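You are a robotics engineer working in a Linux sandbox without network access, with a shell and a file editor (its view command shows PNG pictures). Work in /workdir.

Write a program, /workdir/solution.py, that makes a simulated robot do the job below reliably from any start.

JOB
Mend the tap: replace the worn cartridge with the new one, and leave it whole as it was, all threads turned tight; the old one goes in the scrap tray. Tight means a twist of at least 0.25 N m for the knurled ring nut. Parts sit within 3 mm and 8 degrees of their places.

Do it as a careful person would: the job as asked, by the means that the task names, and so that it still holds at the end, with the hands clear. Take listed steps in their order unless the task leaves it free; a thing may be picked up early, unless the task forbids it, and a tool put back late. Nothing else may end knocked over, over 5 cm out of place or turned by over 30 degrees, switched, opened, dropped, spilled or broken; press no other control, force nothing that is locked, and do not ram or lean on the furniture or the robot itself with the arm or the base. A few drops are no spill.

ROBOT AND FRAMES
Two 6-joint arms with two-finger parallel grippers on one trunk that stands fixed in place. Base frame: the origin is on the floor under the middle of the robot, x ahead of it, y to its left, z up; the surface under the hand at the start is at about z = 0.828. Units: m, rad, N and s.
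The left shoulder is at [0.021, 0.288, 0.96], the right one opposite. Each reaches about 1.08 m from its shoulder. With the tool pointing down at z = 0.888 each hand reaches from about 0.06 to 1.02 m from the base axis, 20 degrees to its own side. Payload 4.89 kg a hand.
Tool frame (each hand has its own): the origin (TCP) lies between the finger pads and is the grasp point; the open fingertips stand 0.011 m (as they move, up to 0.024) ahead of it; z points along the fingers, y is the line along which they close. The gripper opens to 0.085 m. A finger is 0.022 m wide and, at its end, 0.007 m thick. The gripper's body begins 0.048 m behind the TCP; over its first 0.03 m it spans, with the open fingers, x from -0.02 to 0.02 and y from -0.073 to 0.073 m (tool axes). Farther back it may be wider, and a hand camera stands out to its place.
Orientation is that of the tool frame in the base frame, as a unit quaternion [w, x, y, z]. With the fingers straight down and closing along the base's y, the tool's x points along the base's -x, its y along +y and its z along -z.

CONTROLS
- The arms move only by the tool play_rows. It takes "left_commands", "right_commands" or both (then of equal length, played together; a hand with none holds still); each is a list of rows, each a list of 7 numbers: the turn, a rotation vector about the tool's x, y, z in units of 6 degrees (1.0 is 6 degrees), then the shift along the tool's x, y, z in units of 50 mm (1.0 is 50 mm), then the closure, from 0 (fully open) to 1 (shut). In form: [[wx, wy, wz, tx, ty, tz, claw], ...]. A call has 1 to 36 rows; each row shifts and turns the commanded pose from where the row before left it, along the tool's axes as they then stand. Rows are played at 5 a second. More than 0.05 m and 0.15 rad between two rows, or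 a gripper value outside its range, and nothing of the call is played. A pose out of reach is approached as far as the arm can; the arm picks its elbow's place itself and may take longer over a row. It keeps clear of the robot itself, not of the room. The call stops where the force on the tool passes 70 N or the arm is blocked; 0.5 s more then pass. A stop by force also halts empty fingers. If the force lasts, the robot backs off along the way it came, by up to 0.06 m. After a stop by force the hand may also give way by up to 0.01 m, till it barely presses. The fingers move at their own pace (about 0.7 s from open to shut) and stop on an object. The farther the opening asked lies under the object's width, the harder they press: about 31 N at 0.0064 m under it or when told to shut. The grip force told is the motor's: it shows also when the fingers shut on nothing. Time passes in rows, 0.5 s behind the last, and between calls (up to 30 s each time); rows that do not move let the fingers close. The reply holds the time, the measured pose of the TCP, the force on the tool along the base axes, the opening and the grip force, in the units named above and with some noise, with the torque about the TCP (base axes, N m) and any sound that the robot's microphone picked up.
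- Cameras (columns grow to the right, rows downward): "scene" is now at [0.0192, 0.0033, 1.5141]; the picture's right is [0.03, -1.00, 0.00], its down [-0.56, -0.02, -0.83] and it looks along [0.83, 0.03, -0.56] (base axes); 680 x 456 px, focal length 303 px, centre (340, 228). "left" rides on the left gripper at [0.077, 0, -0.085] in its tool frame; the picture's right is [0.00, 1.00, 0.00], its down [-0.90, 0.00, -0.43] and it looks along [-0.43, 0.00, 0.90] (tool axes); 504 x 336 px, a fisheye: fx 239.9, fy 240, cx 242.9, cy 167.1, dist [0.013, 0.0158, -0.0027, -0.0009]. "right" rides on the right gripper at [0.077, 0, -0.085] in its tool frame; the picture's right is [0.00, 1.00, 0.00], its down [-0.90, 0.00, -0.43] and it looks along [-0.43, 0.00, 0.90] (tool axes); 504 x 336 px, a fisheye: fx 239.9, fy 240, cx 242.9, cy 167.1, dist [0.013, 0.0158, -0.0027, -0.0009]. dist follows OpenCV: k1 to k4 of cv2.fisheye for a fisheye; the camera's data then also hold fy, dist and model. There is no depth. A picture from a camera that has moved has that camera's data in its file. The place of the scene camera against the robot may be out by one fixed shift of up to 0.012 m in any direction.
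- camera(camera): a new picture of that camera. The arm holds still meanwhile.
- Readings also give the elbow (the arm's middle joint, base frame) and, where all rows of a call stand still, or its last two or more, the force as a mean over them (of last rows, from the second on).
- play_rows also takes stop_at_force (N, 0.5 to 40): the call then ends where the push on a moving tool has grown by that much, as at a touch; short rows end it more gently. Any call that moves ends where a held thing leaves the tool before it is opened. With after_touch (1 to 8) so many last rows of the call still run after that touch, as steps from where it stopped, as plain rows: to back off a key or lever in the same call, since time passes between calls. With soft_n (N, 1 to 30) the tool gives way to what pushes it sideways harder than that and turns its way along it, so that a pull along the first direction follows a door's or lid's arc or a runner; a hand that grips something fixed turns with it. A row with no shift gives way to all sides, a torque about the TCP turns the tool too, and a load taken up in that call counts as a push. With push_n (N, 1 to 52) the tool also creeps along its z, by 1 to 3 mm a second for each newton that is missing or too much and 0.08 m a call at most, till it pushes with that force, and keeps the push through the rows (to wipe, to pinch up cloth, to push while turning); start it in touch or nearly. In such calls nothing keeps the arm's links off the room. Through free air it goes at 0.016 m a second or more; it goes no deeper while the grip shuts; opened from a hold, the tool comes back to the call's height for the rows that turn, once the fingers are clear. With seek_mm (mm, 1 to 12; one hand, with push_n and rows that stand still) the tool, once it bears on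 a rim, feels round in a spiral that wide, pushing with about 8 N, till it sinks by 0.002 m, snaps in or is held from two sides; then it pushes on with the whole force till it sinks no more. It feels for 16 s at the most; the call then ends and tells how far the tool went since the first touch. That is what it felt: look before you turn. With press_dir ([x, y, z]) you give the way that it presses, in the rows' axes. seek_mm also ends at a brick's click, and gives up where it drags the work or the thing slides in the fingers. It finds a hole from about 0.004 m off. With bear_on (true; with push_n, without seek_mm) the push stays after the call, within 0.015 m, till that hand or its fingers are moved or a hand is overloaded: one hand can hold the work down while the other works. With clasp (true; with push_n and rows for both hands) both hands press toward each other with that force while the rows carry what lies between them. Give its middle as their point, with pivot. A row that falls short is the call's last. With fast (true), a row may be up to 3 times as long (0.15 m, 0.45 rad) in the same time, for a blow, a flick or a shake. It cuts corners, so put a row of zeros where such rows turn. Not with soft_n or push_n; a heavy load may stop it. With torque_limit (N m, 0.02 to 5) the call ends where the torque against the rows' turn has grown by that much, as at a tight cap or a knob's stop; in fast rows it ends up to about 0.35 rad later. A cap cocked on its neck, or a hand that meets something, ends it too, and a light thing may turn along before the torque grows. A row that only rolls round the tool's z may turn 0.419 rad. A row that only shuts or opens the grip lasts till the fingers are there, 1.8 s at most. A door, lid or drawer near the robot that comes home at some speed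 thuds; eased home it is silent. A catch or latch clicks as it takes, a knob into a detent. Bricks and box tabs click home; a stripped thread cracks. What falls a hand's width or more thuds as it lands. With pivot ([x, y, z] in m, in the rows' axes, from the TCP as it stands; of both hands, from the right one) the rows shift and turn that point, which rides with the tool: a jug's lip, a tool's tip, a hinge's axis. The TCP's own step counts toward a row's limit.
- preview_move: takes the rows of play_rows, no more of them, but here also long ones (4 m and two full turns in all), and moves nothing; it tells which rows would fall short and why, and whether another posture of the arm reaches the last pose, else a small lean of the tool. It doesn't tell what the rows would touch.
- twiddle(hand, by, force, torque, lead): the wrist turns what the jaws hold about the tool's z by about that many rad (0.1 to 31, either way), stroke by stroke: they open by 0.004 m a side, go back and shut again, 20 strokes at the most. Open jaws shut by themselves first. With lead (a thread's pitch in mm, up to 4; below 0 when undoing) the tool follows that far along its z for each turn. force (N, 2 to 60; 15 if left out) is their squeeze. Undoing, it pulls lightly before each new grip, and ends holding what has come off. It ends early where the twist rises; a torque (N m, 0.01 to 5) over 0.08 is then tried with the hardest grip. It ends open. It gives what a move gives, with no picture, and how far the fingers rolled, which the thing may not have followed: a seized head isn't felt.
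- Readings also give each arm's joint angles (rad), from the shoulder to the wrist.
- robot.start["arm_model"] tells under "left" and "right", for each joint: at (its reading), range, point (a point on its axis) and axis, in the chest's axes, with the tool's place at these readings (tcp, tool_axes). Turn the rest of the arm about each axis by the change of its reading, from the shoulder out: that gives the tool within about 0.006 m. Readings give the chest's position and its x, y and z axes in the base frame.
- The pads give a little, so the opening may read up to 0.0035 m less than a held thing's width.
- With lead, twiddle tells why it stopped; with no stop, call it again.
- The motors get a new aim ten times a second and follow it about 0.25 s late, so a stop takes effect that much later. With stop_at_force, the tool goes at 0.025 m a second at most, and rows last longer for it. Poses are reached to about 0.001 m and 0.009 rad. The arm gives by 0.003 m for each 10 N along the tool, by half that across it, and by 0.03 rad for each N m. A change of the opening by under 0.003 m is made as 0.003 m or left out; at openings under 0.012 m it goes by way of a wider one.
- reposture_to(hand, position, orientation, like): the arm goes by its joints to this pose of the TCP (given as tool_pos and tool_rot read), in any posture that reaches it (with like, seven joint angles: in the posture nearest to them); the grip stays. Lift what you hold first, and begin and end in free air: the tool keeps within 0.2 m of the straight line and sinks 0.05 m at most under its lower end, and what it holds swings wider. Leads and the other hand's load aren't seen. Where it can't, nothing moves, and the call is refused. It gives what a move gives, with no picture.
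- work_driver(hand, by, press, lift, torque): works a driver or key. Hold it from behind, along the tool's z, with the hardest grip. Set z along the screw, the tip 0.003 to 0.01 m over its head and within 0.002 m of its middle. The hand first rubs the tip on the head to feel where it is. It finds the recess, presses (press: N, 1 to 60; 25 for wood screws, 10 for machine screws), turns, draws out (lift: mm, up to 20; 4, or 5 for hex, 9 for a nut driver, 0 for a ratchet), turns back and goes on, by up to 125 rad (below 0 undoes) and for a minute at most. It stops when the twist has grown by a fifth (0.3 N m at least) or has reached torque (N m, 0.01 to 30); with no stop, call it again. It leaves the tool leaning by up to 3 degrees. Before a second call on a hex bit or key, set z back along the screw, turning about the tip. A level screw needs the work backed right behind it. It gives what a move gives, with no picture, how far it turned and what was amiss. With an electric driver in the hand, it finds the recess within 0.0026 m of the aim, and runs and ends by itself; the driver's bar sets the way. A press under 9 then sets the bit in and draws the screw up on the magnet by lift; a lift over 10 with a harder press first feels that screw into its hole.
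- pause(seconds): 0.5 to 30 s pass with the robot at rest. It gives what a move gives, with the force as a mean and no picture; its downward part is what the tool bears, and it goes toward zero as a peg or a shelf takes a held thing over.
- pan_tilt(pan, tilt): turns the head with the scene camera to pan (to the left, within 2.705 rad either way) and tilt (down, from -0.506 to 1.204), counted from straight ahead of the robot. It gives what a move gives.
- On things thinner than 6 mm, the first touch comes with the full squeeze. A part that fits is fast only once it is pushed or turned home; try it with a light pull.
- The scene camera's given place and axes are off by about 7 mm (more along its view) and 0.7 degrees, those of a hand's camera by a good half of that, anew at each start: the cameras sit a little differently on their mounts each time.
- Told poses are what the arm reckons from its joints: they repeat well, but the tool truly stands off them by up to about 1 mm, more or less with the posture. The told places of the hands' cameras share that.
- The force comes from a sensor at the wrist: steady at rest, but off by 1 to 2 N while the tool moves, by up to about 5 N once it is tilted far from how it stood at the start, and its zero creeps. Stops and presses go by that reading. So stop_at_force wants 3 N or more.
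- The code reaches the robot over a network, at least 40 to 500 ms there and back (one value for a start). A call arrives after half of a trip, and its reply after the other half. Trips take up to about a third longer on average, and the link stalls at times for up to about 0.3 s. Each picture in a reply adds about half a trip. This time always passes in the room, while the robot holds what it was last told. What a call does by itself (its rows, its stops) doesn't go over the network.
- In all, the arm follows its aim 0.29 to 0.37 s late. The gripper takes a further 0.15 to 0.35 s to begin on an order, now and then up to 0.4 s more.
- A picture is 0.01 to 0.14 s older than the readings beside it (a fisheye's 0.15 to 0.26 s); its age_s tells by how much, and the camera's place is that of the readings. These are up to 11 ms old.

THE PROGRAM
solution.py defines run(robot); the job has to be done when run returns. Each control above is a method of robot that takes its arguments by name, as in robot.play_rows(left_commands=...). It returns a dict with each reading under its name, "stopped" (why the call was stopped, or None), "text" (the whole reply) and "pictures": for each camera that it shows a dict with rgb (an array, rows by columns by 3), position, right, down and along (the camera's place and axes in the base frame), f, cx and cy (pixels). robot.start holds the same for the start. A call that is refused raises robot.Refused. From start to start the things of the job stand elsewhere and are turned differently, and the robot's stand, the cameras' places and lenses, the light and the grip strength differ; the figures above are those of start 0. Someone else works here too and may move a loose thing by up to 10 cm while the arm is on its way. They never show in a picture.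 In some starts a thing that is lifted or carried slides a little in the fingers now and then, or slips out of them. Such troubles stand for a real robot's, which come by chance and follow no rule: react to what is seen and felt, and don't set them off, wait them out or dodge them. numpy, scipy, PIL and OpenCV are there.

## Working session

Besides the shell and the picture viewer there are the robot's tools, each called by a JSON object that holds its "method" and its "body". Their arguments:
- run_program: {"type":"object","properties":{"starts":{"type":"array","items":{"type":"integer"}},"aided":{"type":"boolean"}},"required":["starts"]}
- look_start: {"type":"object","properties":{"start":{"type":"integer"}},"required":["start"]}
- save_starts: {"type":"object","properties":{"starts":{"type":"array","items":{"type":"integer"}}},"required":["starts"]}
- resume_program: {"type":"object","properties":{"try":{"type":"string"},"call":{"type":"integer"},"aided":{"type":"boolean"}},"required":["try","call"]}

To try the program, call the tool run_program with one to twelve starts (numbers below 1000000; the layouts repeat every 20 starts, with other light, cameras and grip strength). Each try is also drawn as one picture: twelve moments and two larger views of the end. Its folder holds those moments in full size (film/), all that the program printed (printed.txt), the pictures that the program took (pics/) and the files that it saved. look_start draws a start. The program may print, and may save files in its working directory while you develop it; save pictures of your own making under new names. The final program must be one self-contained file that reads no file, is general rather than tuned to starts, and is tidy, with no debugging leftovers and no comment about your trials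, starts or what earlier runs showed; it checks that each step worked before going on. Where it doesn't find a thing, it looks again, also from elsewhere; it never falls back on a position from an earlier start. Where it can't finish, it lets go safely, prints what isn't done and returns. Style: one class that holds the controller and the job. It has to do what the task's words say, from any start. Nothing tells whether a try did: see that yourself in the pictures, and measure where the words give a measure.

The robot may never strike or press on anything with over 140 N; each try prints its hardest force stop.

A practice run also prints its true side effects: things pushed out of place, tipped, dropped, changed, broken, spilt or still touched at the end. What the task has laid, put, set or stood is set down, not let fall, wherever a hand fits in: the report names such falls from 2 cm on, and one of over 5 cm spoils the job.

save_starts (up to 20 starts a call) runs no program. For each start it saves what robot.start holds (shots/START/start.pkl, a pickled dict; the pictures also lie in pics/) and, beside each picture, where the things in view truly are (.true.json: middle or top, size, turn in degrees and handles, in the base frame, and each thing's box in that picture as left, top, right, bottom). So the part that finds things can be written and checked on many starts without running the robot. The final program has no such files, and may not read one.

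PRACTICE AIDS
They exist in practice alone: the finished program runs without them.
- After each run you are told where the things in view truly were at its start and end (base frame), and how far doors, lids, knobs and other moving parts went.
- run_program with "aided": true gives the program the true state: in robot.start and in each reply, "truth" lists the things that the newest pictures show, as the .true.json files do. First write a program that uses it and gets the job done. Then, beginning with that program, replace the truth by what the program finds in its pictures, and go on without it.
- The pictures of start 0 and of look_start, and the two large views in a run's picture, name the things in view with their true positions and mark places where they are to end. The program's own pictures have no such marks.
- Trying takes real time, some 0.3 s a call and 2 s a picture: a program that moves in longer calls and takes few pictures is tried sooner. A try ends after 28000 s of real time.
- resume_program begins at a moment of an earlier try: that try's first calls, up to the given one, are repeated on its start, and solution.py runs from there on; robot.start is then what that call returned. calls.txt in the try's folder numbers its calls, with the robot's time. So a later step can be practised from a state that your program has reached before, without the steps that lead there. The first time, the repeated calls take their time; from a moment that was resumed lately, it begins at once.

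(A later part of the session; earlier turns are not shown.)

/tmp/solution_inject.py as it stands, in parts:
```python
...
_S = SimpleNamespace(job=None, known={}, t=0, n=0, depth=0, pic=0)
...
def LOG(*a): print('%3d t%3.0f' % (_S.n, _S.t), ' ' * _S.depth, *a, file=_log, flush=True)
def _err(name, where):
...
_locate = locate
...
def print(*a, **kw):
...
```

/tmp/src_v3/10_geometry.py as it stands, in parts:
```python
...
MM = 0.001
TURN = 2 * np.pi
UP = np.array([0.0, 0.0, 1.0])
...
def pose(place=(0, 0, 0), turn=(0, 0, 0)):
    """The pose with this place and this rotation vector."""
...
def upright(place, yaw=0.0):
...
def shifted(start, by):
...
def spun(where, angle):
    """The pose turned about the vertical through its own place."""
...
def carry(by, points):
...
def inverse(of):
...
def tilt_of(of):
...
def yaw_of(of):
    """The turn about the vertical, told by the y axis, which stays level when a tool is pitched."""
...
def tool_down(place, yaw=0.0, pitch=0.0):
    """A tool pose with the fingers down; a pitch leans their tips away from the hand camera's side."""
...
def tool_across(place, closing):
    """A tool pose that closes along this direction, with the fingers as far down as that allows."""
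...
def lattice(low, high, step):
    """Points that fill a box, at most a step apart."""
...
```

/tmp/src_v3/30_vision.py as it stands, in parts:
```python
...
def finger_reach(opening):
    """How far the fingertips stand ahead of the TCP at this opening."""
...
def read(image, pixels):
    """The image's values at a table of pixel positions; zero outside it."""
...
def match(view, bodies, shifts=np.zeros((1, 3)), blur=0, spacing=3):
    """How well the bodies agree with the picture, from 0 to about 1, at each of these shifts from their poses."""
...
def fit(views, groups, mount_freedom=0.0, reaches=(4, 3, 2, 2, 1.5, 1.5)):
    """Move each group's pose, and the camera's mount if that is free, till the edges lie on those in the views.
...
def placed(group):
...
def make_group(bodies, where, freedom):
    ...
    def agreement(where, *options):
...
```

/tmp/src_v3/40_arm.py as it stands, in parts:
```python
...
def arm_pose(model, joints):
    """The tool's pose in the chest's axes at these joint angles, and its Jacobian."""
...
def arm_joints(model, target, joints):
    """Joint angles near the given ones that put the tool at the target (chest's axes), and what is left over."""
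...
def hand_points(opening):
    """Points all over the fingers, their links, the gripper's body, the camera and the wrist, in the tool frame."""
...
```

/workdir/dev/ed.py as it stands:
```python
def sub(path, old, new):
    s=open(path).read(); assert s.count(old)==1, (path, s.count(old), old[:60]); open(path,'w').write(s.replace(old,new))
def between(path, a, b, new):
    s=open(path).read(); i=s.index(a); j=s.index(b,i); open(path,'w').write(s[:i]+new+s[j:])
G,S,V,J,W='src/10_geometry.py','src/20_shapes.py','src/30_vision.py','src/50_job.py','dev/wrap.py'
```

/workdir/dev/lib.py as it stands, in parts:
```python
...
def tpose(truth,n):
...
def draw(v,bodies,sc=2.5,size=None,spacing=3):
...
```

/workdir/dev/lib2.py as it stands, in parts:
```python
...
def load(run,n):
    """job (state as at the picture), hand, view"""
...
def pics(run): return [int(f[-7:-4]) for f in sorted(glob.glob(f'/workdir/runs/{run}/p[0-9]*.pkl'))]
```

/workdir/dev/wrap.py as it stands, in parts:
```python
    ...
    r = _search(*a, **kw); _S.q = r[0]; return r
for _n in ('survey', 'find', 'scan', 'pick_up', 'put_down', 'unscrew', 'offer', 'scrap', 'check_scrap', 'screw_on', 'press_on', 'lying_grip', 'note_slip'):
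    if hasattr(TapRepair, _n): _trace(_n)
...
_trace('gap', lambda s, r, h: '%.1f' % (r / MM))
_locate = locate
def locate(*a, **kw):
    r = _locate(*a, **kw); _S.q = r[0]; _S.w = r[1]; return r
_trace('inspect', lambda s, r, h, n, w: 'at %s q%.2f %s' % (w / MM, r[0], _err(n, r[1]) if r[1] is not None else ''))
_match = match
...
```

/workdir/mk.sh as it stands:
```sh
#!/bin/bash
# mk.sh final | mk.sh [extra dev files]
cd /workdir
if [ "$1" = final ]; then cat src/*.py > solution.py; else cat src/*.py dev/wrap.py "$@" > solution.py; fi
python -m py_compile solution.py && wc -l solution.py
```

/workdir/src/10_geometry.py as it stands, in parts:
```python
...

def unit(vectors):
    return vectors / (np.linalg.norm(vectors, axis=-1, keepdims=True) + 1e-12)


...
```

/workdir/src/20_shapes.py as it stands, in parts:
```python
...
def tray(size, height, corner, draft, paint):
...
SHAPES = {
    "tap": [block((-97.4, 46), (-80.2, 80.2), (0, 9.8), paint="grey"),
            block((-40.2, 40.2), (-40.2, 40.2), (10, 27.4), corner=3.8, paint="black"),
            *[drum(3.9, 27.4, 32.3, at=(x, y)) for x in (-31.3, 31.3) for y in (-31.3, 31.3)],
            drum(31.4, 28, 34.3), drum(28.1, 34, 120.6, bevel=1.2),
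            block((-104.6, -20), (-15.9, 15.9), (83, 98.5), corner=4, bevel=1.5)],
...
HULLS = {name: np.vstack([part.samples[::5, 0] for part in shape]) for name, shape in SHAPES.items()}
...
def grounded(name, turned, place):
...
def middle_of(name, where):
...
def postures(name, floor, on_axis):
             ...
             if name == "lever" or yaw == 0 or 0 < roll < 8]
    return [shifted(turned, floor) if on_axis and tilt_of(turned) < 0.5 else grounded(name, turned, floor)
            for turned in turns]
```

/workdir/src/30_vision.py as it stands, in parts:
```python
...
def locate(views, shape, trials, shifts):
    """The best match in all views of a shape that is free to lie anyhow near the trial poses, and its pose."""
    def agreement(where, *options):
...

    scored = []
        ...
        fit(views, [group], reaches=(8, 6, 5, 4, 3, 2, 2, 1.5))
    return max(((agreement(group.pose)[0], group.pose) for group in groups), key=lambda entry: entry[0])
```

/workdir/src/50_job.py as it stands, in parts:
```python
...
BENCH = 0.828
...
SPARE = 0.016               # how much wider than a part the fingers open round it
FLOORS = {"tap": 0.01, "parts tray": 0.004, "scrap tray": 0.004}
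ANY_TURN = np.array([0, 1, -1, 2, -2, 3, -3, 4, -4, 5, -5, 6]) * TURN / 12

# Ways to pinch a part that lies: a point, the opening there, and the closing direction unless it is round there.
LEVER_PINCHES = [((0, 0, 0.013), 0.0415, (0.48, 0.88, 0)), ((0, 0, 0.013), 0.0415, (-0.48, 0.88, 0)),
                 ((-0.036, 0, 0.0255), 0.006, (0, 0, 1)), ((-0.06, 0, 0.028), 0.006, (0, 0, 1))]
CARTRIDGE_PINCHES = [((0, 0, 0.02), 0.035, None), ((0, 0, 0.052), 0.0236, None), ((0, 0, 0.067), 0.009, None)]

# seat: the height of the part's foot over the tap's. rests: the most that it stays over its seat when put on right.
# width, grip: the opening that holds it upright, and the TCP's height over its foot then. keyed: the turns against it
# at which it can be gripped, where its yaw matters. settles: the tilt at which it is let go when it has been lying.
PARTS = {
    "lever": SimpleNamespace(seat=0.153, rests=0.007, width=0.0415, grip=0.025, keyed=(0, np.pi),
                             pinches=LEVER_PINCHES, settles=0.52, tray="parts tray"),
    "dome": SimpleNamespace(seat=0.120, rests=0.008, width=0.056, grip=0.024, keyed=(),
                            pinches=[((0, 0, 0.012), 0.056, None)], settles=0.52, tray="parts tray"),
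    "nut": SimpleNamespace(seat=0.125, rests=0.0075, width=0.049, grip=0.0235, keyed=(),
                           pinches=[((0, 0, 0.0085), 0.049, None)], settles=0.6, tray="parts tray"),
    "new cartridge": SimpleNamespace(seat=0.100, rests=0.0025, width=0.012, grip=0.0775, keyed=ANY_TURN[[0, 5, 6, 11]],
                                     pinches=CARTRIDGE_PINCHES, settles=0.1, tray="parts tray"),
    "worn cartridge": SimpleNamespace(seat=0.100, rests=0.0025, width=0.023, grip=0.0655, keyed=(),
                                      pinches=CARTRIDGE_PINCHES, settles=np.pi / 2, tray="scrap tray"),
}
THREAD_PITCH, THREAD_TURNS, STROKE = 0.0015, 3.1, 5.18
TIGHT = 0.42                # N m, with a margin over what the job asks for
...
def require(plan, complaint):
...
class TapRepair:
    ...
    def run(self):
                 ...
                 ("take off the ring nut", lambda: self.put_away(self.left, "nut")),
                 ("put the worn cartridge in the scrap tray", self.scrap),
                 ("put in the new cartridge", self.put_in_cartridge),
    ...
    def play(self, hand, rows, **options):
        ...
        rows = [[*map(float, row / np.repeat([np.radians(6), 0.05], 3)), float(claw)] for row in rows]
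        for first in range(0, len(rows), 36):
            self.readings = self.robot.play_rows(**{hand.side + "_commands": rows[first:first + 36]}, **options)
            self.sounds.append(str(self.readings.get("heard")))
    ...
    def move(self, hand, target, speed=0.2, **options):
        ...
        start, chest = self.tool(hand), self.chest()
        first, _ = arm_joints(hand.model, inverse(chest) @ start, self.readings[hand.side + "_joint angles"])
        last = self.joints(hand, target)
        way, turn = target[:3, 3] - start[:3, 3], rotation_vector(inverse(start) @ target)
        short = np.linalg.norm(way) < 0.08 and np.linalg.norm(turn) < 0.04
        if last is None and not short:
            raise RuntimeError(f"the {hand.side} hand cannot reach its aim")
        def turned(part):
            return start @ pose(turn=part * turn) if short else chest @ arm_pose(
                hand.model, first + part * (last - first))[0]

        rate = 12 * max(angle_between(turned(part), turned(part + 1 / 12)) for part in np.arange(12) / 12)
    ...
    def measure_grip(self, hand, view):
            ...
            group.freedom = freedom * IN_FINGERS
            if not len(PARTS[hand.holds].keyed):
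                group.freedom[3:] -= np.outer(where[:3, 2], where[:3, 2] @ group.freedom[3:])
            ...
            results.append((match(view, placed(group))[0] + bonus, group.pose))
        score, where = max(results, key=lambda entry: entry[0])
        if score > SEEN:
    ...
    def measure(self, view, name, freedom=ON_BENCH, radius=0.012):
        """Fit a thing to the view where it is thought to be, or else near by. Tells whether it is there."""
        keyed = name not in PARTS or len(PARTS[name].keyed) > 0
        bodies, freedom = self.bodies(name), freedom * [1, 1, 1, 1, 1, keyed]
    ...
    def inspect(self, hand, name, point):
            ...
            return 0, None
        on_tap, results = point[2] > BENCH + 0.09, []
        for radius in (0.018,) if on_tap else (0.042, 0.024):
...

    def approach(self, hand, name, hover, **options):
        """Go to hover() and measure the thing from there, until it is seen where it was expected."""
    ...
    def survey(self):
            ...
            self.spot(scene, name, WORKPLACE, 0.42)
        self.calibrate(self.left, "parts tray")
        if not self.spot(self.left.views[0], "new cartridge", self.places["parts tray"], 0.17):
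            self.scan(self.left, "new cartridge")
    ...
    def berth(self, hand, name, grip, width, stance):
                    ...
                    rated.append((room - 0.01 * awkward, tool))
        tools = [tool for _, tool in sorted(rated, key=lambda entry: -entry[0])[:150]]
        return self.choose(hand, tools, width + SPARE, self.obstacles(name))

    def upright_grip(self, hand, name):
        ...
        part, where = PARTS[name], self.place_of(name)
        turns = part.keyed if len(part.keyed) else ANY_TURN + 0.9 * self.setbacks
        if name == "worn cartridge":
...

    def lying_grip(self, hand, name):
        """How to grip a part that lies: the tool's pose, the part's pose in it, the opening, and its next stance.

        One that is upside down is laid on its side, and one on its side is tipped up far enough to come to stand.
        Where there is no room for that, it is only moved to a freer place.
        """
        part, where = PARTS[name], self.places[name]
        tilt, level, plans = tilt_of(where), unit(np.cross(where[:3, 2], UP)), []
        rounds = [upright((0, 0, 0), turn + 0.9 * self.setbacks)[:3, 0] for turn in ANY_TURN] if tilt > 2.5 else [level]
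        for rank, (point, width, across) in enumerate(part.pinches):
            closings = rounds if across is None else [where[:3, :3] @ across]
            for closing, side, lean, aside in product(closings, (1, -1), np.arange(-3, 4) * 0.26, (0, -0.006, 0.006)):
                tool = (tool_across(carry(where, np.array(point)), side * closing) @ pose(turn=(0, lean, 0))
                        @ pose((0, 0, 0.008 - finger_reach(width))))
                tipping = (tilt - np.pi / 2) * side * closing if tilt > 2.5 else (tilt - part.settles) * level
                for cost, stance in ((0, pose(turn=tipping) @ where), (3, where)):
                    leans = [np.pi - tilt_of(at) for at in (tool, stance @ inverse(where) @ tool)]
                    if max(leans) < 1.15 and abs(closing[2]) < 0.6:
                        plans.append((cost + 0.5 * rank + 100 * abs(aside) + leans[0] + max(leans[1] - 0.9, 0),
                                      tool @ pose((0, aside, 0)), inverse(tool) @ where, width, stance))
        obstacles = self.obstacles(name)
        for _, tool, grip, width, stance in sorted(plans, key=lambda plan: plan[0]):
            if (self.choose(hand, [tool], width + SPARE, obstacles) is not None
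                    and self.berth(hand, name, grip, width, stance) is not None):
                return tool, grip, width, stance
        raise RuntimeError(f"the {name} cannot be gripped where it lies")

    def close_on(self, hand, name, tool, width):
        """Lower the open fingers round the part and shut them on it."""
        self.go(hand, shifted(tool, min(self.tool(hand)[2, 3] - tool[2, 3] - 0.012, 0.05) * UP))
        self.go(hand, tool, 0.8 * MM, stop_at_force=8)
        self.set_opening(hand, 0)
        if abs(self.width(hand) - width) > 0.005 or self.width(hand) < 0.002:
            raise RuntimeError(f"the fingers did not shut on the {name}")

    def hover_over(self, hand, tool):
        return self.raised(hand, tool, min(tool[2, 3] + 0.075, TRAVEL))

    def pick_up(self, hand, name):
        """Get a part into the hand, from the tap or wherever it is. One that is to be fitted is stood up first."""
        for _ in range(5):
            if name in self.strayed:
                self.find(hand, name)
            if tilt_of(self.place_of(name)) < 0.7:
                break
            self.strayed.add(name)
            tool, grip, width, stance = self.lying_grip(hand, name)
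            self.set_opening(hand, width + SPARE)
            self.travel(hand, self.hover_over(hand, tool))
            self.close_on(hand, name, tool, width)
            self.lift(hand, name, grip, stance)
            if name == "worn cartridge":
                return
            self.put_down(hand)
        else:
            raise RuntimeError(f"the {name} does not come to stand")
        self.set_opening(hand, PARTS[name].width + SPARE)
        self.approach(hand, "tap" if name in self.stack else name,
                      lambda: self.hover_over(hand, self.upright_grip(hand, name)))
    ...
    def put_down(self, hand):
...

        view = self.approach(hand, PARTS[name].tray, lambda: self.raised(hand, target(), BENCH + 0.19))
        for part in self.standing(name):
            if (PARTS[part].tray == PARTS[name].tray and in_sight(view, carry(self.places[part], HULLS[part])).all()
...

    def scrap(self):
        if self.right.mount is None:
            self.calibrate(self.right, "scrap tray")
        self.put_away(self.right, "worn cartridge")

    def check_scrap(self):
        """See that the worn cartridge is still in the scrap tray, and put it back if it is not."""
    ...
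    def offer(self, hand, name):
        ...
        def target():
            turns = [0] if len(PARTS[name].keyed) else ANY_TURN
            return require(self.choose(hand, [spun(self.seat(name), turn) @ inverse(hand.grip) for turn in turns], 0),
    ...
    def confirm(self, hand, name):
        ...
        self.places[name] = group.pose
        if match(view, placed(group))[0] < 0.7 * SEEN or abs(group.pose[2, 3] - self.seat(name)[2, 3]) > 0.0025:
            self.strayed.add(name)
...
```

```bash
cd /workdir; export OMP_NUM_THREADS=1 OPENBLAS_NUM_THREADS=1; cat > dev/c1.py <<'E'
from lib2 import *
ims=[]
for run,n in (('021_start21',268),('021_start26',278),('021_start20',323)):
    j,h,v=load(run,n); name='dome'
    v.blockers.append((SHAPES[name], j.seat(name))); j.measure(v,'tap'); v.blockers[-1:]=j.tap_bodies()
    shifts=np.outer(np.arange(-4,12)*MM,UP)
    print(run, match(v,[(SHAPES[name],j.seat(name))],shifts), (j.seat(name)[:3,3]-tpose(v.truth,name)[:3,3])/MM)
    ims.append(draw(v,[(SHAPES[name],j.seat(name))],sc=3,size=170,spacing=6))
cv2.imwrite('view/a.png',np.hstack(ims)[...,::-1])
E
cd dev; python c1.py
```

```text
021_start21 [0.6  0.6  0.58 0.57 0.57 0.54 0.52 0.48 0.42 0.38 0.36 0.34 0.32 0.28 0.28 0.28] [ 0.97  0.18 -0.5 ]
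021_start26 [0.62 0.63 0.63 0.63 0.61 0.6  0.57 0.52 0.46 0.43 0.4  0.36 0.32 0.31 0.31 0.31] [ 1.54 -0.09 -0.5 ]
021_start20 [0.59 0.59 0.57 0.57 0.58 0.57 0.57 0.54 0.49 0.44 0.4  0.37 0.36 0.31 0.27 0.28] [ 0.27  0.63 -0.5 ]
```

View /workdir/view/a.png

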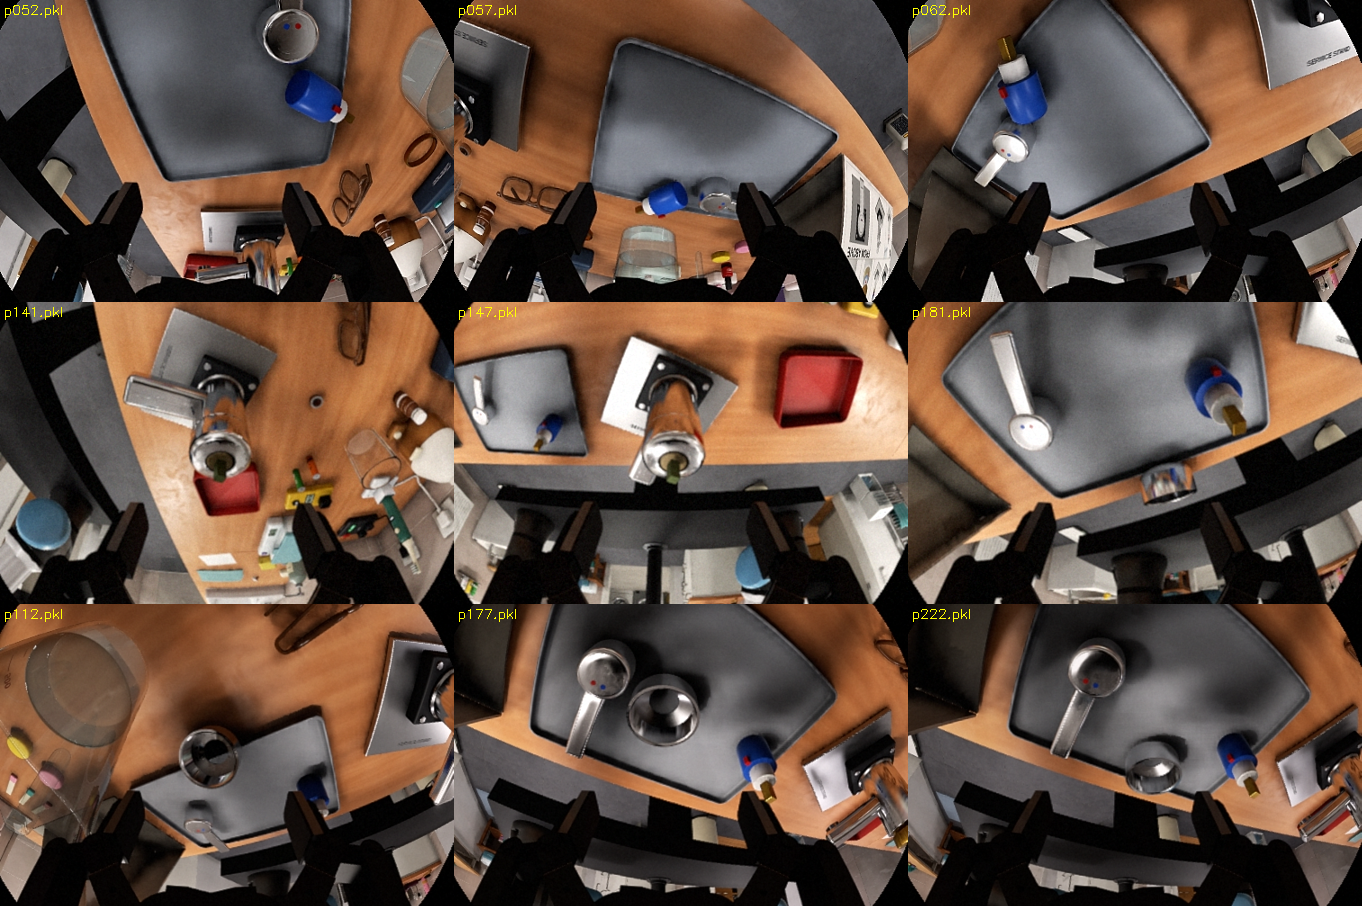

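```bash
cd /workdir/dev; export OMP_NUM_THREADS=1 OPENBLAS_NUM_THREADS=1; sed -i "s#'view/a.png'#'/workdir/view/a.png'#" c1.py; python c1.py >/dev/null
```

```text
(no output)
```

View /workdir/view/a.png

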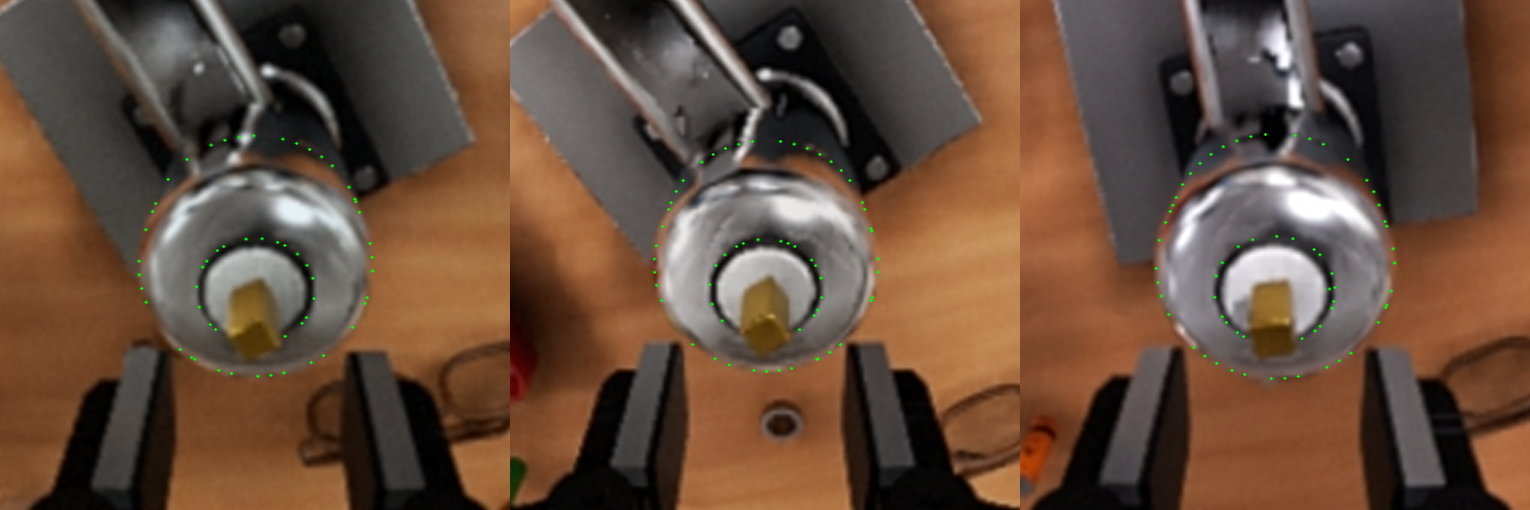

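```bash
cd /workdir/dev; export OMP_NUM_THREADS=1 OPENBLAS_NUM_THREADS=1; cat > c2.py <<'E'
from lib2 import *
ims=[]
for run,last,name in (('021_start26',289,'dome'),('021_start21',276,'dome'),('019_start11',147,'dome')):
    ns=[n for n in pics(run) if n<=last][-3:]; vs=[]
    for n in ns:
        j,h,v=load(run,n); v.blockers+=j.tap_bodies()+[(SHAPES[p],j.places[p]) for p in j.standing(name)]; vs.append(v)
    seat=j.seat(name)
    for lab,w in (('up',seat),('down',grounded(name,pose(turn=(np.pi,0,0)),seat[:3,3]))):
        g=make_group([(SHAPES[name],np.eye(4))],w,[.005]*3+[.1]*3); fit(vs,[g],reaches=(8,6,5,4,3,2,2,1.5))
        print(run,ns,lab,[round(float(match(v,placed(g))[0]),2) for v in vs],(middle_of(name,g.pose)-middle_of(name,seat))/MM,round(np.degrees(tilt_of(g.pose))))
        if run=='021_start26': ims+= [draw(v,placed(g),sc=3,size=110,spacing=3) for v in vs]
cv2.imwrite('/workdir/view/a.png',np.vstack([np.hstack(ims[:3]),np.hstack(ims[3:])])[...,::-1])
E
python c2.py
```

```text
021_start26 [283, 286, 289] up [0.6, 0.55, 0.57] [-0.01 -0.18  0.2 ] 1
021_start26 [283, 286, 289] down [0.58, 0.57, 0.61] [-0.17 -0.02 -5.66] 178
021_start21 [268, 273, 276] up [0.61, 0.6, 0.53] [0.26 0.13 0.05] 1
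021_start21 [268, 273, 276] down [0.55, 0.52, 0.52] [ 0.45  0.53 -4.13] 179
019_start11 [141, 144, 147] up [0.7, 0.72, 0.64] [0.28 0.11 0.87] 1
019_start11 [141, 144, 147] down [0.57, 0.66, 0.65] [ 0.16 -0.13 -4.7 ] 177
```

View /workdir/view/a.png

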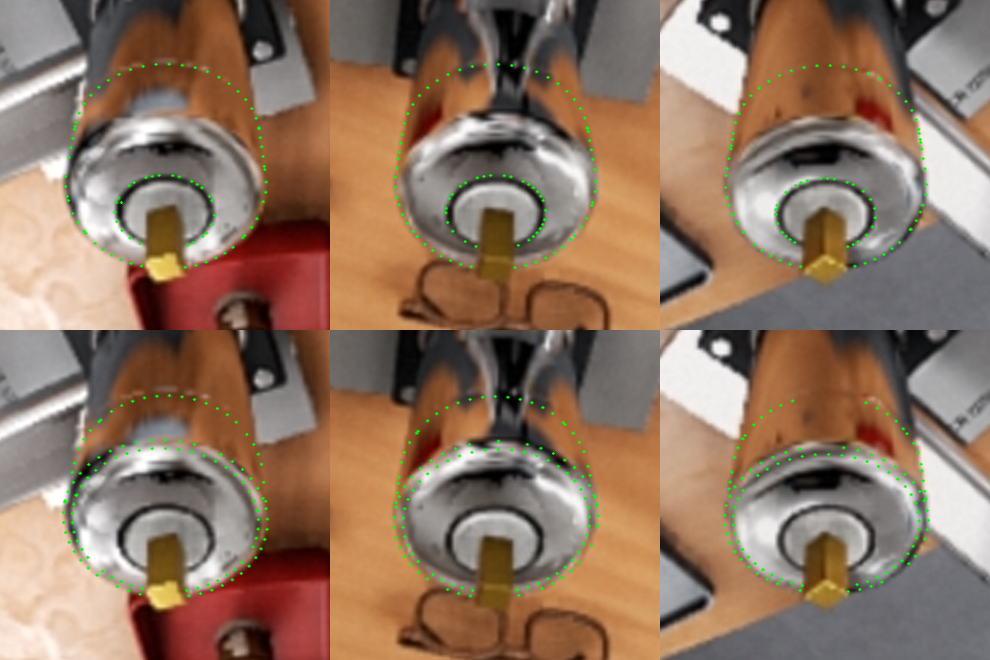

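```bash
cd /workdir/dev; export OMP_NUM_THREADS=1 OPENBLAS_NUM_THREADS=1; python - <<'E'
from lib2 import *
j,h,v=load('021_start26',289)
for hd in (j.left,j.right):
    m=hd.model; print(hd.side); print(np.c_[m['at'],m['range'],m['point'],m['axis']]); print(m['tcp'])
print(j.places['parts tray'][:3,3], j.places['tap'][:3,3])
E
```

```text
left
[[ 0.26 -2.97  2.97  0.06  0.42  0.    0.    0.   -1.  ]
 [-0.12 -1.66  1.95  0.02  0.29  0.    0.25  0.97  0.  ]
 [ 0.    0.    0.    0.02  0.29  0.    0.    0.    0.  ]
 [ 1.43  0.03  2.86  0.01  0.43  0.42  0.25  0.97  0.  ]
 [ 1.31 -1.15  4.76  0.37  0.33  0.52 -0.25 -0.97  0.  ]
 [ 1.57 -2.97  2.97  0.34  0.21  0.52  0.97 -0.25  0.  ]
 [ 0.26 -3.05  3.05  0.44  0.18  0.42 -0.    0.    1.  ]]
[0.4382, 0.1819, 0.2826]
right
[[ 0.28 -2.97  2.97  0.06 -0.42  0.    0.    0.    1.  ]
 [-0.11 -1.66  1.95  0.02 -0.29  0.   -0.27  0.96  0.  ]
 [ 0.    0.    0.    0.02 -0.29  0.    0.    0.    0.  ]
 [ 1.43  0.03  2.86  0.01 -0.43  0.42 -0.27  0.96  0.  ]
 [ 1.32 -1.15  4.76  0.38 -0.32  0.52  0.27 -0.96  0.  ]
 [ 1.57 -2.97  2.97  0.34 -0.2   0.52 -0.96 -0.27 -0.  ]
 [ 0.28 -3.05  3.05  0.44 -0.17  0.42  0.    0.   -1.  ]]
[0.4418, -0.1724, 0.2787]
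[0.6  0.33 0.83] [0.63 0.04 0.83]
```

```bash
cd /workdir; python - <<'E'
exec(open('dev/ed.py').read())
s=open(S).read(); i=s.index('    return [shifted(turned, floor) if on_axis')
open(S,'w').write(s[:i]+'''    if on_axis:
        return [shifted(turned, floor) for turned in turns if tilt_of(turned) < 0.5]
    return [grounded(name, turned, floor) for turned in turns]
''')
sub(V,'"""The best match in all views of a shape that is free to lie anyhow near the trial poses, and its pose."""','"""The best matches in all views of a shape that is free to lie anyhow near the trial poses, with their poses."""')
sub(V,'    return max(((agreement(group.pose)[0], group.pose) for group in groups), key=lambda entry: entry[0])','    return [(agreement(group.pose)[0], group.pose) for group in groups]')

between(J,'LEVER_PINCHES = ','CARTRIDGE_PINCHES','''LEVER_PINCHES = [((0, 0, 0.007), 0.0415, (1, 0, 0)), ((-0.042, 0, 0.026), 0.0176, (0, 1, 0)),
                 ((-0.042, 0, 0.026), 0.006, (0, 0, 1)), ((-0.062, 0, 0.028), 0.006, (0, 0, 1))]
''')
between(J,"# seat: the height of the part's foot",'THREAD_PITCH, THREAD','''# seat: the height of the part's foot over the tap's. rests: the most that it stays over its seat when put on right.
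# width, grip: the opening that holds it upright, and the TCP's height over its foot then.
# keyed: the turns against it at which it can be gripped, where its yaw matters.
PARTS = {
    "lever": SimpleNamespace(seat=0.153, rests=0.007, width=0.0415, grip=0.025, keyed=(0, np.pi),
                             pinches=LEVER_PINCHES, tray="parts tray"),
    "dome": SimpleNamespace(seat=0.120, rests=0.008, width=0.056, grip=0.024, keyed=(),
                            pinches=[((0, 0, 0.011), 0.056, None)], tray="parts tray"),
    "nut": SimpleNamespace(seat=0.125, rests=0.0075, width=0.049, grip=0.0235, keyed=(),
                           pinches=[((0, 0, 0.005), 0.049, None)], tray="parts tray"),
    "new cartridge": SimpleNamespace(seat=0.100, rests=0.0025, width=0.012, grip=0.0775, keyed=SQUARE_TURNS,
                                     pinches=CARTRIDGE_PINCHES, tray="parts tray"),
    "worn cartridge": SimpleNamespace(seat=0.100, rests=0.0025, width=0.023, grip=0.0655, keyed=(),
                                      pinches=CARTRIDGE_PINCHES, tray="scrap tray"),
}
''')
sub(J,'''ANY_TURN = np.array([0, 1, -1, 2, -2, 3, -3, 4, -4, 5, -5, 6]) * TURN / 12
''','''ANY_TURN = tuple(step * TURN / 12 for step in (0, 1, -1, 2, -2, 3, -3, 4, -4, 5, -5, 6))
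SQUARE_TURNS = tuple(step * TURN / 4 for step in (0, 1, -1, 2))
''')
s=open(J).read()
s=s.replace('if not len(PARTS[hand.holds].keyed):','if not PARTS[hand.holds].keyed:')
s=s.replace('keyed = name not in PARTS or len(PARTS[name].keyed) > 0','keyed = name not in PARTS or bool(PARTS[name].keyed)')
s=s.replace('turns = part.keyed if len(part.keyed) else ANY_TURN + 0.9 * self.setbacks','turns = part.keyed or np.add(ANY_TURN, 0.9 * self.setbacks)')
s=s.replace('if len(part.keyed)','if part.keyed').replace('if len(PARTS[name].keyed)','if PARTS[name].keyed')
open(J,'w').write(s)

between(J,'        on_tap, results = point[2]','    def approach(','''        on_tap, results = point[2] > BENCH + 0.09, [(0, pose(point))]
        for radius in (0.018,) if on_tap else (0.042, 0.024):
            floor = self.seat(name)[:3, 3] if on_tap else self.floor_under(pose(point))[1]
            shifts = lattice((-radius, -radius, 0), (radius, radius, 0.054 if on_tap else 0.018), 0.006)
            found = locate(views, SHAPES[name], postures(name, floor, on_tap), shifts)
            point = middle_of(name, max(found, key=first)[1])
            results += [(score, where) for score, where in found if not self.sunk(name, where)]
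        return max(results, key=first)

    def sunk(self, name, where):
        """Whether a part at this pose would reach into the floor under it."""
        points = carry(where, HULLS[name])
        lowest = points[points[:, 2].argmin()]
        return lowest[2] < self.floor_under(pose(lowest))[1][2] - 0.003

''')
sub(J,'''        self.calibrate(self.left, "parts tray")
        if not''','''        self.calibrate(self.right, "scrap tray")
        self.calibrate(self.left, "parts tray")
        if not''')
between(J,'    def scrap(self):','    def check_scrap','')
sub(J,'''("put the worn cartridge in the scrap tray", self.scrap),''','''("put the worn cartridge in the scrap tray", lambda: self.put_away(self.right, "worn cartridge")),''')
sub(J,'''        tools = [tool for _, tool in sorted(rated, key=lambda entry: -entry[0])[:150]]
''','''        tools = [tool for _, tool in sorted(rated, key=first, reverse=True)]
''')
between(J,'    def lying_grip(','    def hover_over(','''    def lying_grip(self, hand, name):
        """How to grip a part that lies: the tool's pose, the part's pose in it, and the opening.

        Where there is room for it, the grip is one from which the part can go on to the other hand or the scrap tray.
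        """
        where, plans = self.places[name], []
        rounds = ([upright((0, 0, 0), turn + 0.9 * self.setbacks)[:3, 0] for turn in ANY_TURN] if tilt_of(where) > 2.2
                  else [unit(np.cross(where[:3, 2], UP))])
        rounds = [unit(closing - where[:3, 2] * (closing @ where[:3, 2])) for closing in rounds]
        for rank, (point, width, across) in enumerate(PARTS[name].pinches):
            closings = rounds if across is None else [where[:3, :3] @ across]
            for closing, side, lean, aside in product(closings, (1, -1), np.arange(-3, 4) * 0.26, (0, -0.006, 0.006)):
                tool = (tool_across(carry(where, np.array(point)), side * closing) @ pose(turn=(0, lean, 0))
                        @ pose((0, 0, 0.008 - finger_reach(width))))
                if tool[2, 2] < -0.6:
                    plans.append((0.5 * rank + 100 * abs(aside) + np.arccos(-tool[2, 2] * 0.999),
                                  tool @ pose((0, aside, 0)), inverse(tool) @ where, width))
        obstacles, fallback = self.obstacles(name), None
        for _, tool, grip, width in sorted(plans, key=first):
            if self.choose(hand, [tool], width + SPARE, obstacles) is not None:
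                fallback = fallback or (tool, grip, width)
                if (self.berth(hand, name, grip, width, where) if name == "worn cartridge"
                        else self.meeting(name, grip, width)) is not None:
                    return tool, grip, width
        return require(fallback, f"the {name} cannot be gripped where it lies")

    def meeting(self, name, grip, width):
        """Where the left tool, with a part at this pose in it, can present the part's top to the right tool.

        Returns the left tool's pose and the part's pose in the right tool, or None.
        """
        part, plans = PARTS[name], []
        giver = cKDTree(np.vstack([hand_points(width), hand_points(width + SPARE)]))
        taker = np.vstack([hand_points(part.width), hand_points(part.width + SPARE)])
        place = pose(self.places["parts tray"][:3, 3] + [0, -0.08, 0.3])
        for turn in part.keyed or ANY_TURN:
            within = tool_down(part.grip * UP, turn)
            room = giver.query(carry(grip @ within, taker), distance_upper_bound=0.012)[0].min()
            across = unit((grip @ within)[:3, 2] - UP)
            sideways = pose(turn=unit(np.cross(across, [0, 1, 0])) * np.arccos(across[1]))
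            for yaw, roll in product((0, 0.4, -0.4, 0.8, -0.8), ANY_TURN) if room > 0.007 else ():
                left = spun(place, yaw) @ pose(turn=(0, roll, 0)) @ sideways
                right = left @ grip @ within
                if max(left[2, 2], right[2, 2]) < 0.1:
                    plans.append((left[2, 2] + right[2, 2] + 0.3 * abs(yaw) - 60 * min(room, 0.012), left, right, within))
        for _, left, right, within in sorted(plans, key=first):
            if all(self.joints(hand, tool @ pose((0, 0, -back))) is not None
                   for back in (0, STANDOFF) for hand, tool in ((self.left, left), (self.right, right))):
                return left, inverse(within)
        return None

    def shut(self, hand, name, width):
        self.set_opening(hand, 0)
        if abs(self.width(hand) - width) > 0.005 or self.width(hand) < 0.002:
            raise RuntimeError(f"the fingers did not shut on the {name}")

    def close_on(self, hand, name, tool, width):
        """Lower the open fingers round the part and shut them on it."""
        self.go(hand, shifted(tool, min(self.tool(hand)[2, 3] - tool[2, 3] - 0.012, 0.05) * UP))
        self.go(hand, tool, 0.8 * MM, stop_at_force=8)
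        self.shut(hand, name, width)

    def stand_up(self, name):
        """Pass the part that the left hand has picked up lying to the right, which sets it down upright."""
        giver, taker, back = self.left, self.right, pose((0, 0, -STANDOFF))
        self.look(giver)
        tool, grip = require(self.meeting(name, giver.grip, giver.width), f"the {name} cannot be passed on in this grip")
        self.set_opening(taker, PARTS[name].width + SPARE)
        self.travel(giver, tool)
        self.look(giver)
        tool = self.tool(giver) @ giver.grip @ inverse(grip)
        try:
            self.go(taker, tool @ back)
            self.go(taker, tool, 1.2 * MM, stop_at_force=8)
            self.shut(taker, name, PARTS[name].width)
            taker.holds, taker.width, taker.grip, taker.stance = name, self.width(taker), grip, np.eye(4)
        finally:
            empty, full = (giver, taker) if taker.holds else (taker, giver)
            empty.holds = None
            self.set_opening(empty, max(empty.opening, self.width(empty) + SPARE * (empty.opening == 0)))
            for hand in (empty, full):
                self.move(hand, self.tool(hand) @ back, speed=0.05)
        self.put_down(taker)

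''')
between(J,'        for _ in range(5):\n            if name in self.strayed','        self.set_opening(hand, PARTS[name].width + SPARE)\n        self.approach(hand, "tap" if','''        if name in self.strayed:
            self.find(hand, name)
        if tilt_of(self.place_of(name)) > 0.7:
            self.strayed.add(name)
            tool, grip, width = self.lying_grip(hand, name)
            self.set_opening(hand, width + SPARE)
            self.travel(hand, self.hover_over(hand, tool))
            self.close_on(hand, name, tool, width)
            self.lift(hand, name, grip, self.places[name])
            if name == "worn cartridge":
                return
            self.stand_up(name)
''')
sub(J,'''        view = self.approach(hand, PARTS[name].tray, lambda: self.raised(hand, target(), BENCH + 0.19))
''','''        def hover():
            tool = target()
            return self.over(hand, tool, BENCH + 0.19, yaw_of(tool))

        view = self.approach(hand, PARTS[name].tray, hover)
''')
sub(J,'''abs(group.pose[2, 3] - self.seat(name)[2, 3]) > 0.0025:''','''group.pose[2, 3] > self.seat(name)[2, 3] + 0.003:''')
sub(J,'''FLOORS = {"tap"''','''STANDOFF = 0.08             # how far the hands keep back before and after one passes a part to the other
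FLOORS = {"tap"''')
sub(G,'''def unit(vectors):''','''def first(entry):
    return entry[0]


def unit(vectors):''')
for p in (V,J):
    s=open(p).read()
    s=s.replace('key=lambda entry: -entry[0])','key=first, reverse=True)').replace('key=lambda entry: entry[0]','key=first')
    open(p,'w').write(s)
sub(J,'''        first, _ = arm_joints(hand.model, inverse(chest) @ start, self.readings[hand.side + "_joint angles"])
        last = self.joints(hand, target)
''','''        now, _ = arm_joints(hand.model, inverse(chest) @ start, self.readings[hand.side + "_joint angles"])
        then = self.joints(hand, target)
''')
sub(J,'if last is None and not short:','if then is None and not short:')
sub(J,'''            return start @ pose(turn=part * turn) if short else chest @ arm_pose(
                hand.model, first + part * (last - first))[0]
''','''            if short:
                return start @ pose(turn=part * turn)
            return chest @ arm_pose(hand.model, now + part * (then - now))[0]
''')
sub(J,'''        for first in range(0, len(rows), 36):
            self.readings = self.robot.play_rows(**{hand.side + "_commands": rows[first:first + 36]}, **options)''','''        for done in range(0, len(rows), 36):
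            self.readings = self.robot.play_rows(**{hand.side + "_commands": rows[done:done + 36]}, **options)''')
sub(W,"'lying_grip', 'note_slip'","'lying_grip', 'stand_up', 'note_slip'")
sub(W,'''_locate = locate
def locate(*a, **kw):
    r = _locate(*a, **kw); _S.q = r[0]; _S.w = r[1]; return r
''','')
E
grep -n "first" src/*.py | grep -v "key=first" ; ./mk.sh
cat > dev/h1.py <<'E'
from lib2 import *
# offline: how often is there a grip and a meeting for parts that lie
rng=np.random.default_rng(0)
def lying(name,kind):
    if kind=='down': t=pose(turn=(np.pi,0,0))
    elif name=='lever': t=pose(turn=(0,0,0))@pose(turn=(np.pi/2*rng.choice([-1,1]),0,0)); t=pose(turn=(0,-.14,0))@t
    else: t=pose(turn=(np.pi/2,0,0))@upright((0,0,0),rng.uniform(0,6))
    return upright((0,0,0),rng.uniform(0,6.28))@t
for run in sys.argv[1:]:
  j,h,v=load(run,pics(run)[20]); j.setbacks=0
  for name,kind in (('lever','down'),('lever','side'),('dome','down'),('dome','side'),('nut','down'),('nut','side'),('new cartridge','side')):
    out=[]
    for k in range(4):
        while 1:
            p=carry(j.places['parts tray'],np.r_[rng.uniform(-.06,.06),rng.uniform(-.09,.09),.004])
            if all(np.linalg.norm(p[:2]-j.places[o][:2,3])>.07 for o in j.standing(name)): break
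        j.places[name]=grounded(name,lying(name,kind),p); j.strayed={name}; t=time.time()
        try:
            tool,grip,w=j.lying_grip(j.left,name); m=j.meeting(name,grip,w)
            if m is None: out.append('nomeet'); continue
            r=m[0]@grip@inverse(m[1]); b=j.berth(j.right,name,m[1],PARTS[name].width,np.eye(4))
            out.append('w%d l%d (%.1f,%.1f) s%.1f,%.1f %s%.0fs'%(w/MM,np.degrees(np.arccos(-tool[2,2]*.9999)),m[0][2,2],r[2,2],np.sin(j.joints(j.left,m[0])[5]),np.sin(j.joints(j.right,r)[5]),'NOBERTH ' if b is None else '',time.time()-t))
        except RuntimeError as e: out.append('FAIL')
        del j.places[name]
    print(run[-7:],name,kind,' | '.join(out))
E
cd dev; export OMP_NUM_THREADS=1 OPENBLAS_NUM_THREADS=1; python h1.py 021_start21 021_start31
```

```text
src/10_geometry.py:83:def first(entry):
src/50_job.py:102:        """Take the hand clear of the work. What it still holds is first lowered onto what is under it."""
src/50_job.py:483:        """The first of these tool poses that is in reach and has enough room, else the one with the most, or None."""
src/50_job.py:620:        """Get a part into the hand, from the tap or wherever it is. One that is to be fitted is stood up first."""
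1481 solution.py
start21 lever down w41 l0 (-0.0,0.0) s0.3,0.4 3s | w41 l0 (-0.0,0.0) s0.3,0.4 3s | w41 l0 (-0.0,0.0) s0.3,0.4 3s | w41 l0 (-0.0,0.0) s0.3,0.4 3s
start21 lever side w41 l8 (-0.7,-0.7) s0.8,0.7 3s | w41 l8 (-0.7,-0.7) s0.8,0.7 3s | w41 l8 (-0.7,-0.7) s0.8,0.7 3s | w41 l8 (-0.7,-0.7) s0.7,0.8 3s
start21 dome down w56 l0 (0.0,-0.0) s0.3,0.4 0s | w56 l0 (0.0,-0.0) s0.3,0.4 0s | w56 l0 (-0.0,0.0) s0.3,0.4 0s | w56 l0 (-0.0,0.0) s0.3,0.4 0s
start21 dome side w56 l44 (-0.4,-0.4) s0.4,0.6 1s | w56 l44 (-0.4,-0.4) s0.4,0.6 1s | w56 l0 (-0.7,-0.7) s0.8,0.7 0s | w56 l44 (-0.4,-0.4) s0.5,0.5 1s
start21 nut down w49 l0 (-0.0,0.0) s0.3,0.4 3s | w49 l0 (-0.0,0.0) s0.3,0.4 3s | w49 l0 (-0.0,0.0) s0.3,0.4 3s | w49 l0 (-0.0,0.0) s0.3,0.4 3s
start21 nut side w49 l29 (-0.5,-0.5) s0.5,0.6 3s | w49 l29 (-0.5,-0.5) s0.5,0.6 3s | w49 l0 (-0.7,-0.7) s0.7,0.8 3s | w49 l29 (-0.5,-0.5) s0.5,0.6 3s
start21 new cartridge side w35 l0 (-0.7,-0.7) s0.7,0.8 0s | w35 l0 (-0.7,-0.7) s0.7,0.8 0s | w35 l0 (-0.7,-0.7) s0.8,0.7 0s | w35 l0 (-0.7,-0.7) s0.8,0.7 0s
start31 lever down w41 l0 (0.0,-0.0) s0.5,0.7 0s | w41 l0 (-0.0,0.0) s0.5,0.7 0s | w41 l0 (-0.0,0.0) s0.5,0.7 0s | w41 l0 (-0.0,0.0) s0.5,0.7 0s
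start31 lever side w41 l8 (-0.7,-0.7) s0.7,0.8 0s | w41 l8 (-0.7,-0.7) s0.7,0.7 0s | w41 l8 (-0.7,-0.7) s0.7,0.7 0s | w41 l8 (-0.7,-0.7) s0.7,0.7 0s
start31 dome down w56 l0 (-0.0,0.0) s0.5,0.7 1s | w56 l0 (0.0,-0.0) s0.5,0.7 1s | w56 l0 (-0.0,0.0) s0.5,0.7 0s | w56 l0 (0.0,-0.0) s0.5,0.7 1s
start31 dome side w56 l44 (-0.4,-0.4) s0.4,0.5 0s | w56 l14 (-0.6,-0.6) s0.6,0.6 0s | w56 l44 (-0.4,-0.4) s0.4,0.5 0s | w56 l44 (-0.4,-0.4) s0.4,0.5 0s
start31 nut down w49 l0 (0.0,-0.0) s0.5,0.7 0s | w49 l0 (-0.0,0.0) s0.5,0.7 0s | w49 l0 (0.0,-0.0) s0.5,0.7 1s | w49 l0 (-0.0,0.0) s0.5,0.7 0s
start31 nut side w49 l44 (-0.4,-0.4) s0.4,0.5 0s | w49 l29 (-0.5,-0.5) s0.5,0.6 0s | w49 l29 (-0.5,-0.5) s0.5,0.6 0s | w49 l0 (-0.7,-0.7) s0.7,0.7 0s
start31 new cartridge side w35 l0 (-0.7,-0.7) s0.7,0.7 0s | w35 l0 (-0.7,-0.7) s0.7,0.8 0s | w35 l0 (-0.7,-0.7) s0.7,0.8 0s | w35 l0 (-0.7,-0.7) s0.7,0.7 0s
```

```bash
cd /workdir; python - <<'E'
exec(open('dev/ed.py').read())
sub(J,'''        for turn in part.keyed or ANY_TURN:
            within''','''        for turn in part.keyed or np.arctan2(grip[1, 1], grip[1, 0]) + np.array([0, np.pi]):
            within''')
E
cat > dev/lay.py <<'E'

# ==== dev: lay parts down with a leaning hand, then recover
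def _lay(job, name, rng):
    hand = job.left
    job.pick_up(hand, name)
    tray = job.places['parts tray']
    best = None
    for _ in range(300):
        p = carry(tray, np.r_[rng.uniform(-.04, .05), rng.uniform(-.08, .08), 0])
        room = min([np.linalg.norm((carry(job.places[o], HULLS[o]) - p)[:, :2], axis=1).min() for o in job.standing(name)] + [.09])
        tool = tool_down(p + .05 * UP, rng.uniform(-.5, .5), -rng.uniform(1.3, 1.65)) @ pose(turn=(0, 0, 0))
        if tool[0, 2] < 0: tool = spun(tool, np.pi)
        if name == 'lever': tool = tool @ pose(turn=(0, 0, rng.choice([0, 1.57, -1.57])))
        low = min(carry(tool @ hand.grip, HULLS[name])[:, 2].min() - .012, carry(tool, hand_points(hand.width + .02))[:, 2].min() - .016)
        tool = shifted(tool, (BENCH + .004 - low) * UP)
        if room > .06 and job.choose(hand, [tool], hand.width + .02, job.obstacles(name)) is not None: best = tool; break
    if best is None: LOG('no lay'); return job.put_down(hand)
    job.travel(hand, shifted(best, .1 * UP)); job.go(hand, best, speed=.06)
    job.release(hand); job.strayed.add(name)
    job.go(hand, shifted(job.tool(hand) @ pose((0, 0, -.04)), .03 * UP), speed=.05)
    job.go(hand, shifted(job.tool(hand), .08 * UP))
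    LOG('INJECT laid', name)
def MAIN(job):
    rng = np.random.default_rng(int(abs(job.robot.start['left_tool_pos'][0]) * 1e4) + SEED)
    job.attempt('survey', job.survey)
    for name in ('lever', 'dome', 'nut', 'new cartridge'):
        if name in job.stack and not job.attempt('off', lambda: job.put_away(job.left, name)): return
        if name not in LAY: continue
        for _ in range(TIMES):
            if not job.attempt('lay', lambda: _lay(job, name, rng)): return
            ok = job.attempt('recover ' + name, lambda: job.put_away(job.left, name))
            print('RECOVERED' if ok else 'LOST', name, _err(name, job.places[name]))
            if not ok: return
    job.withdraw(job.left); job.withdraw(job.right)
SEED = 1; LAY = ('lever', 'dome', 'nut', 'new cartridge'); TIMES = 1
E
./mk.sh dev/lay.py
```

```text
1516 solution.py
```

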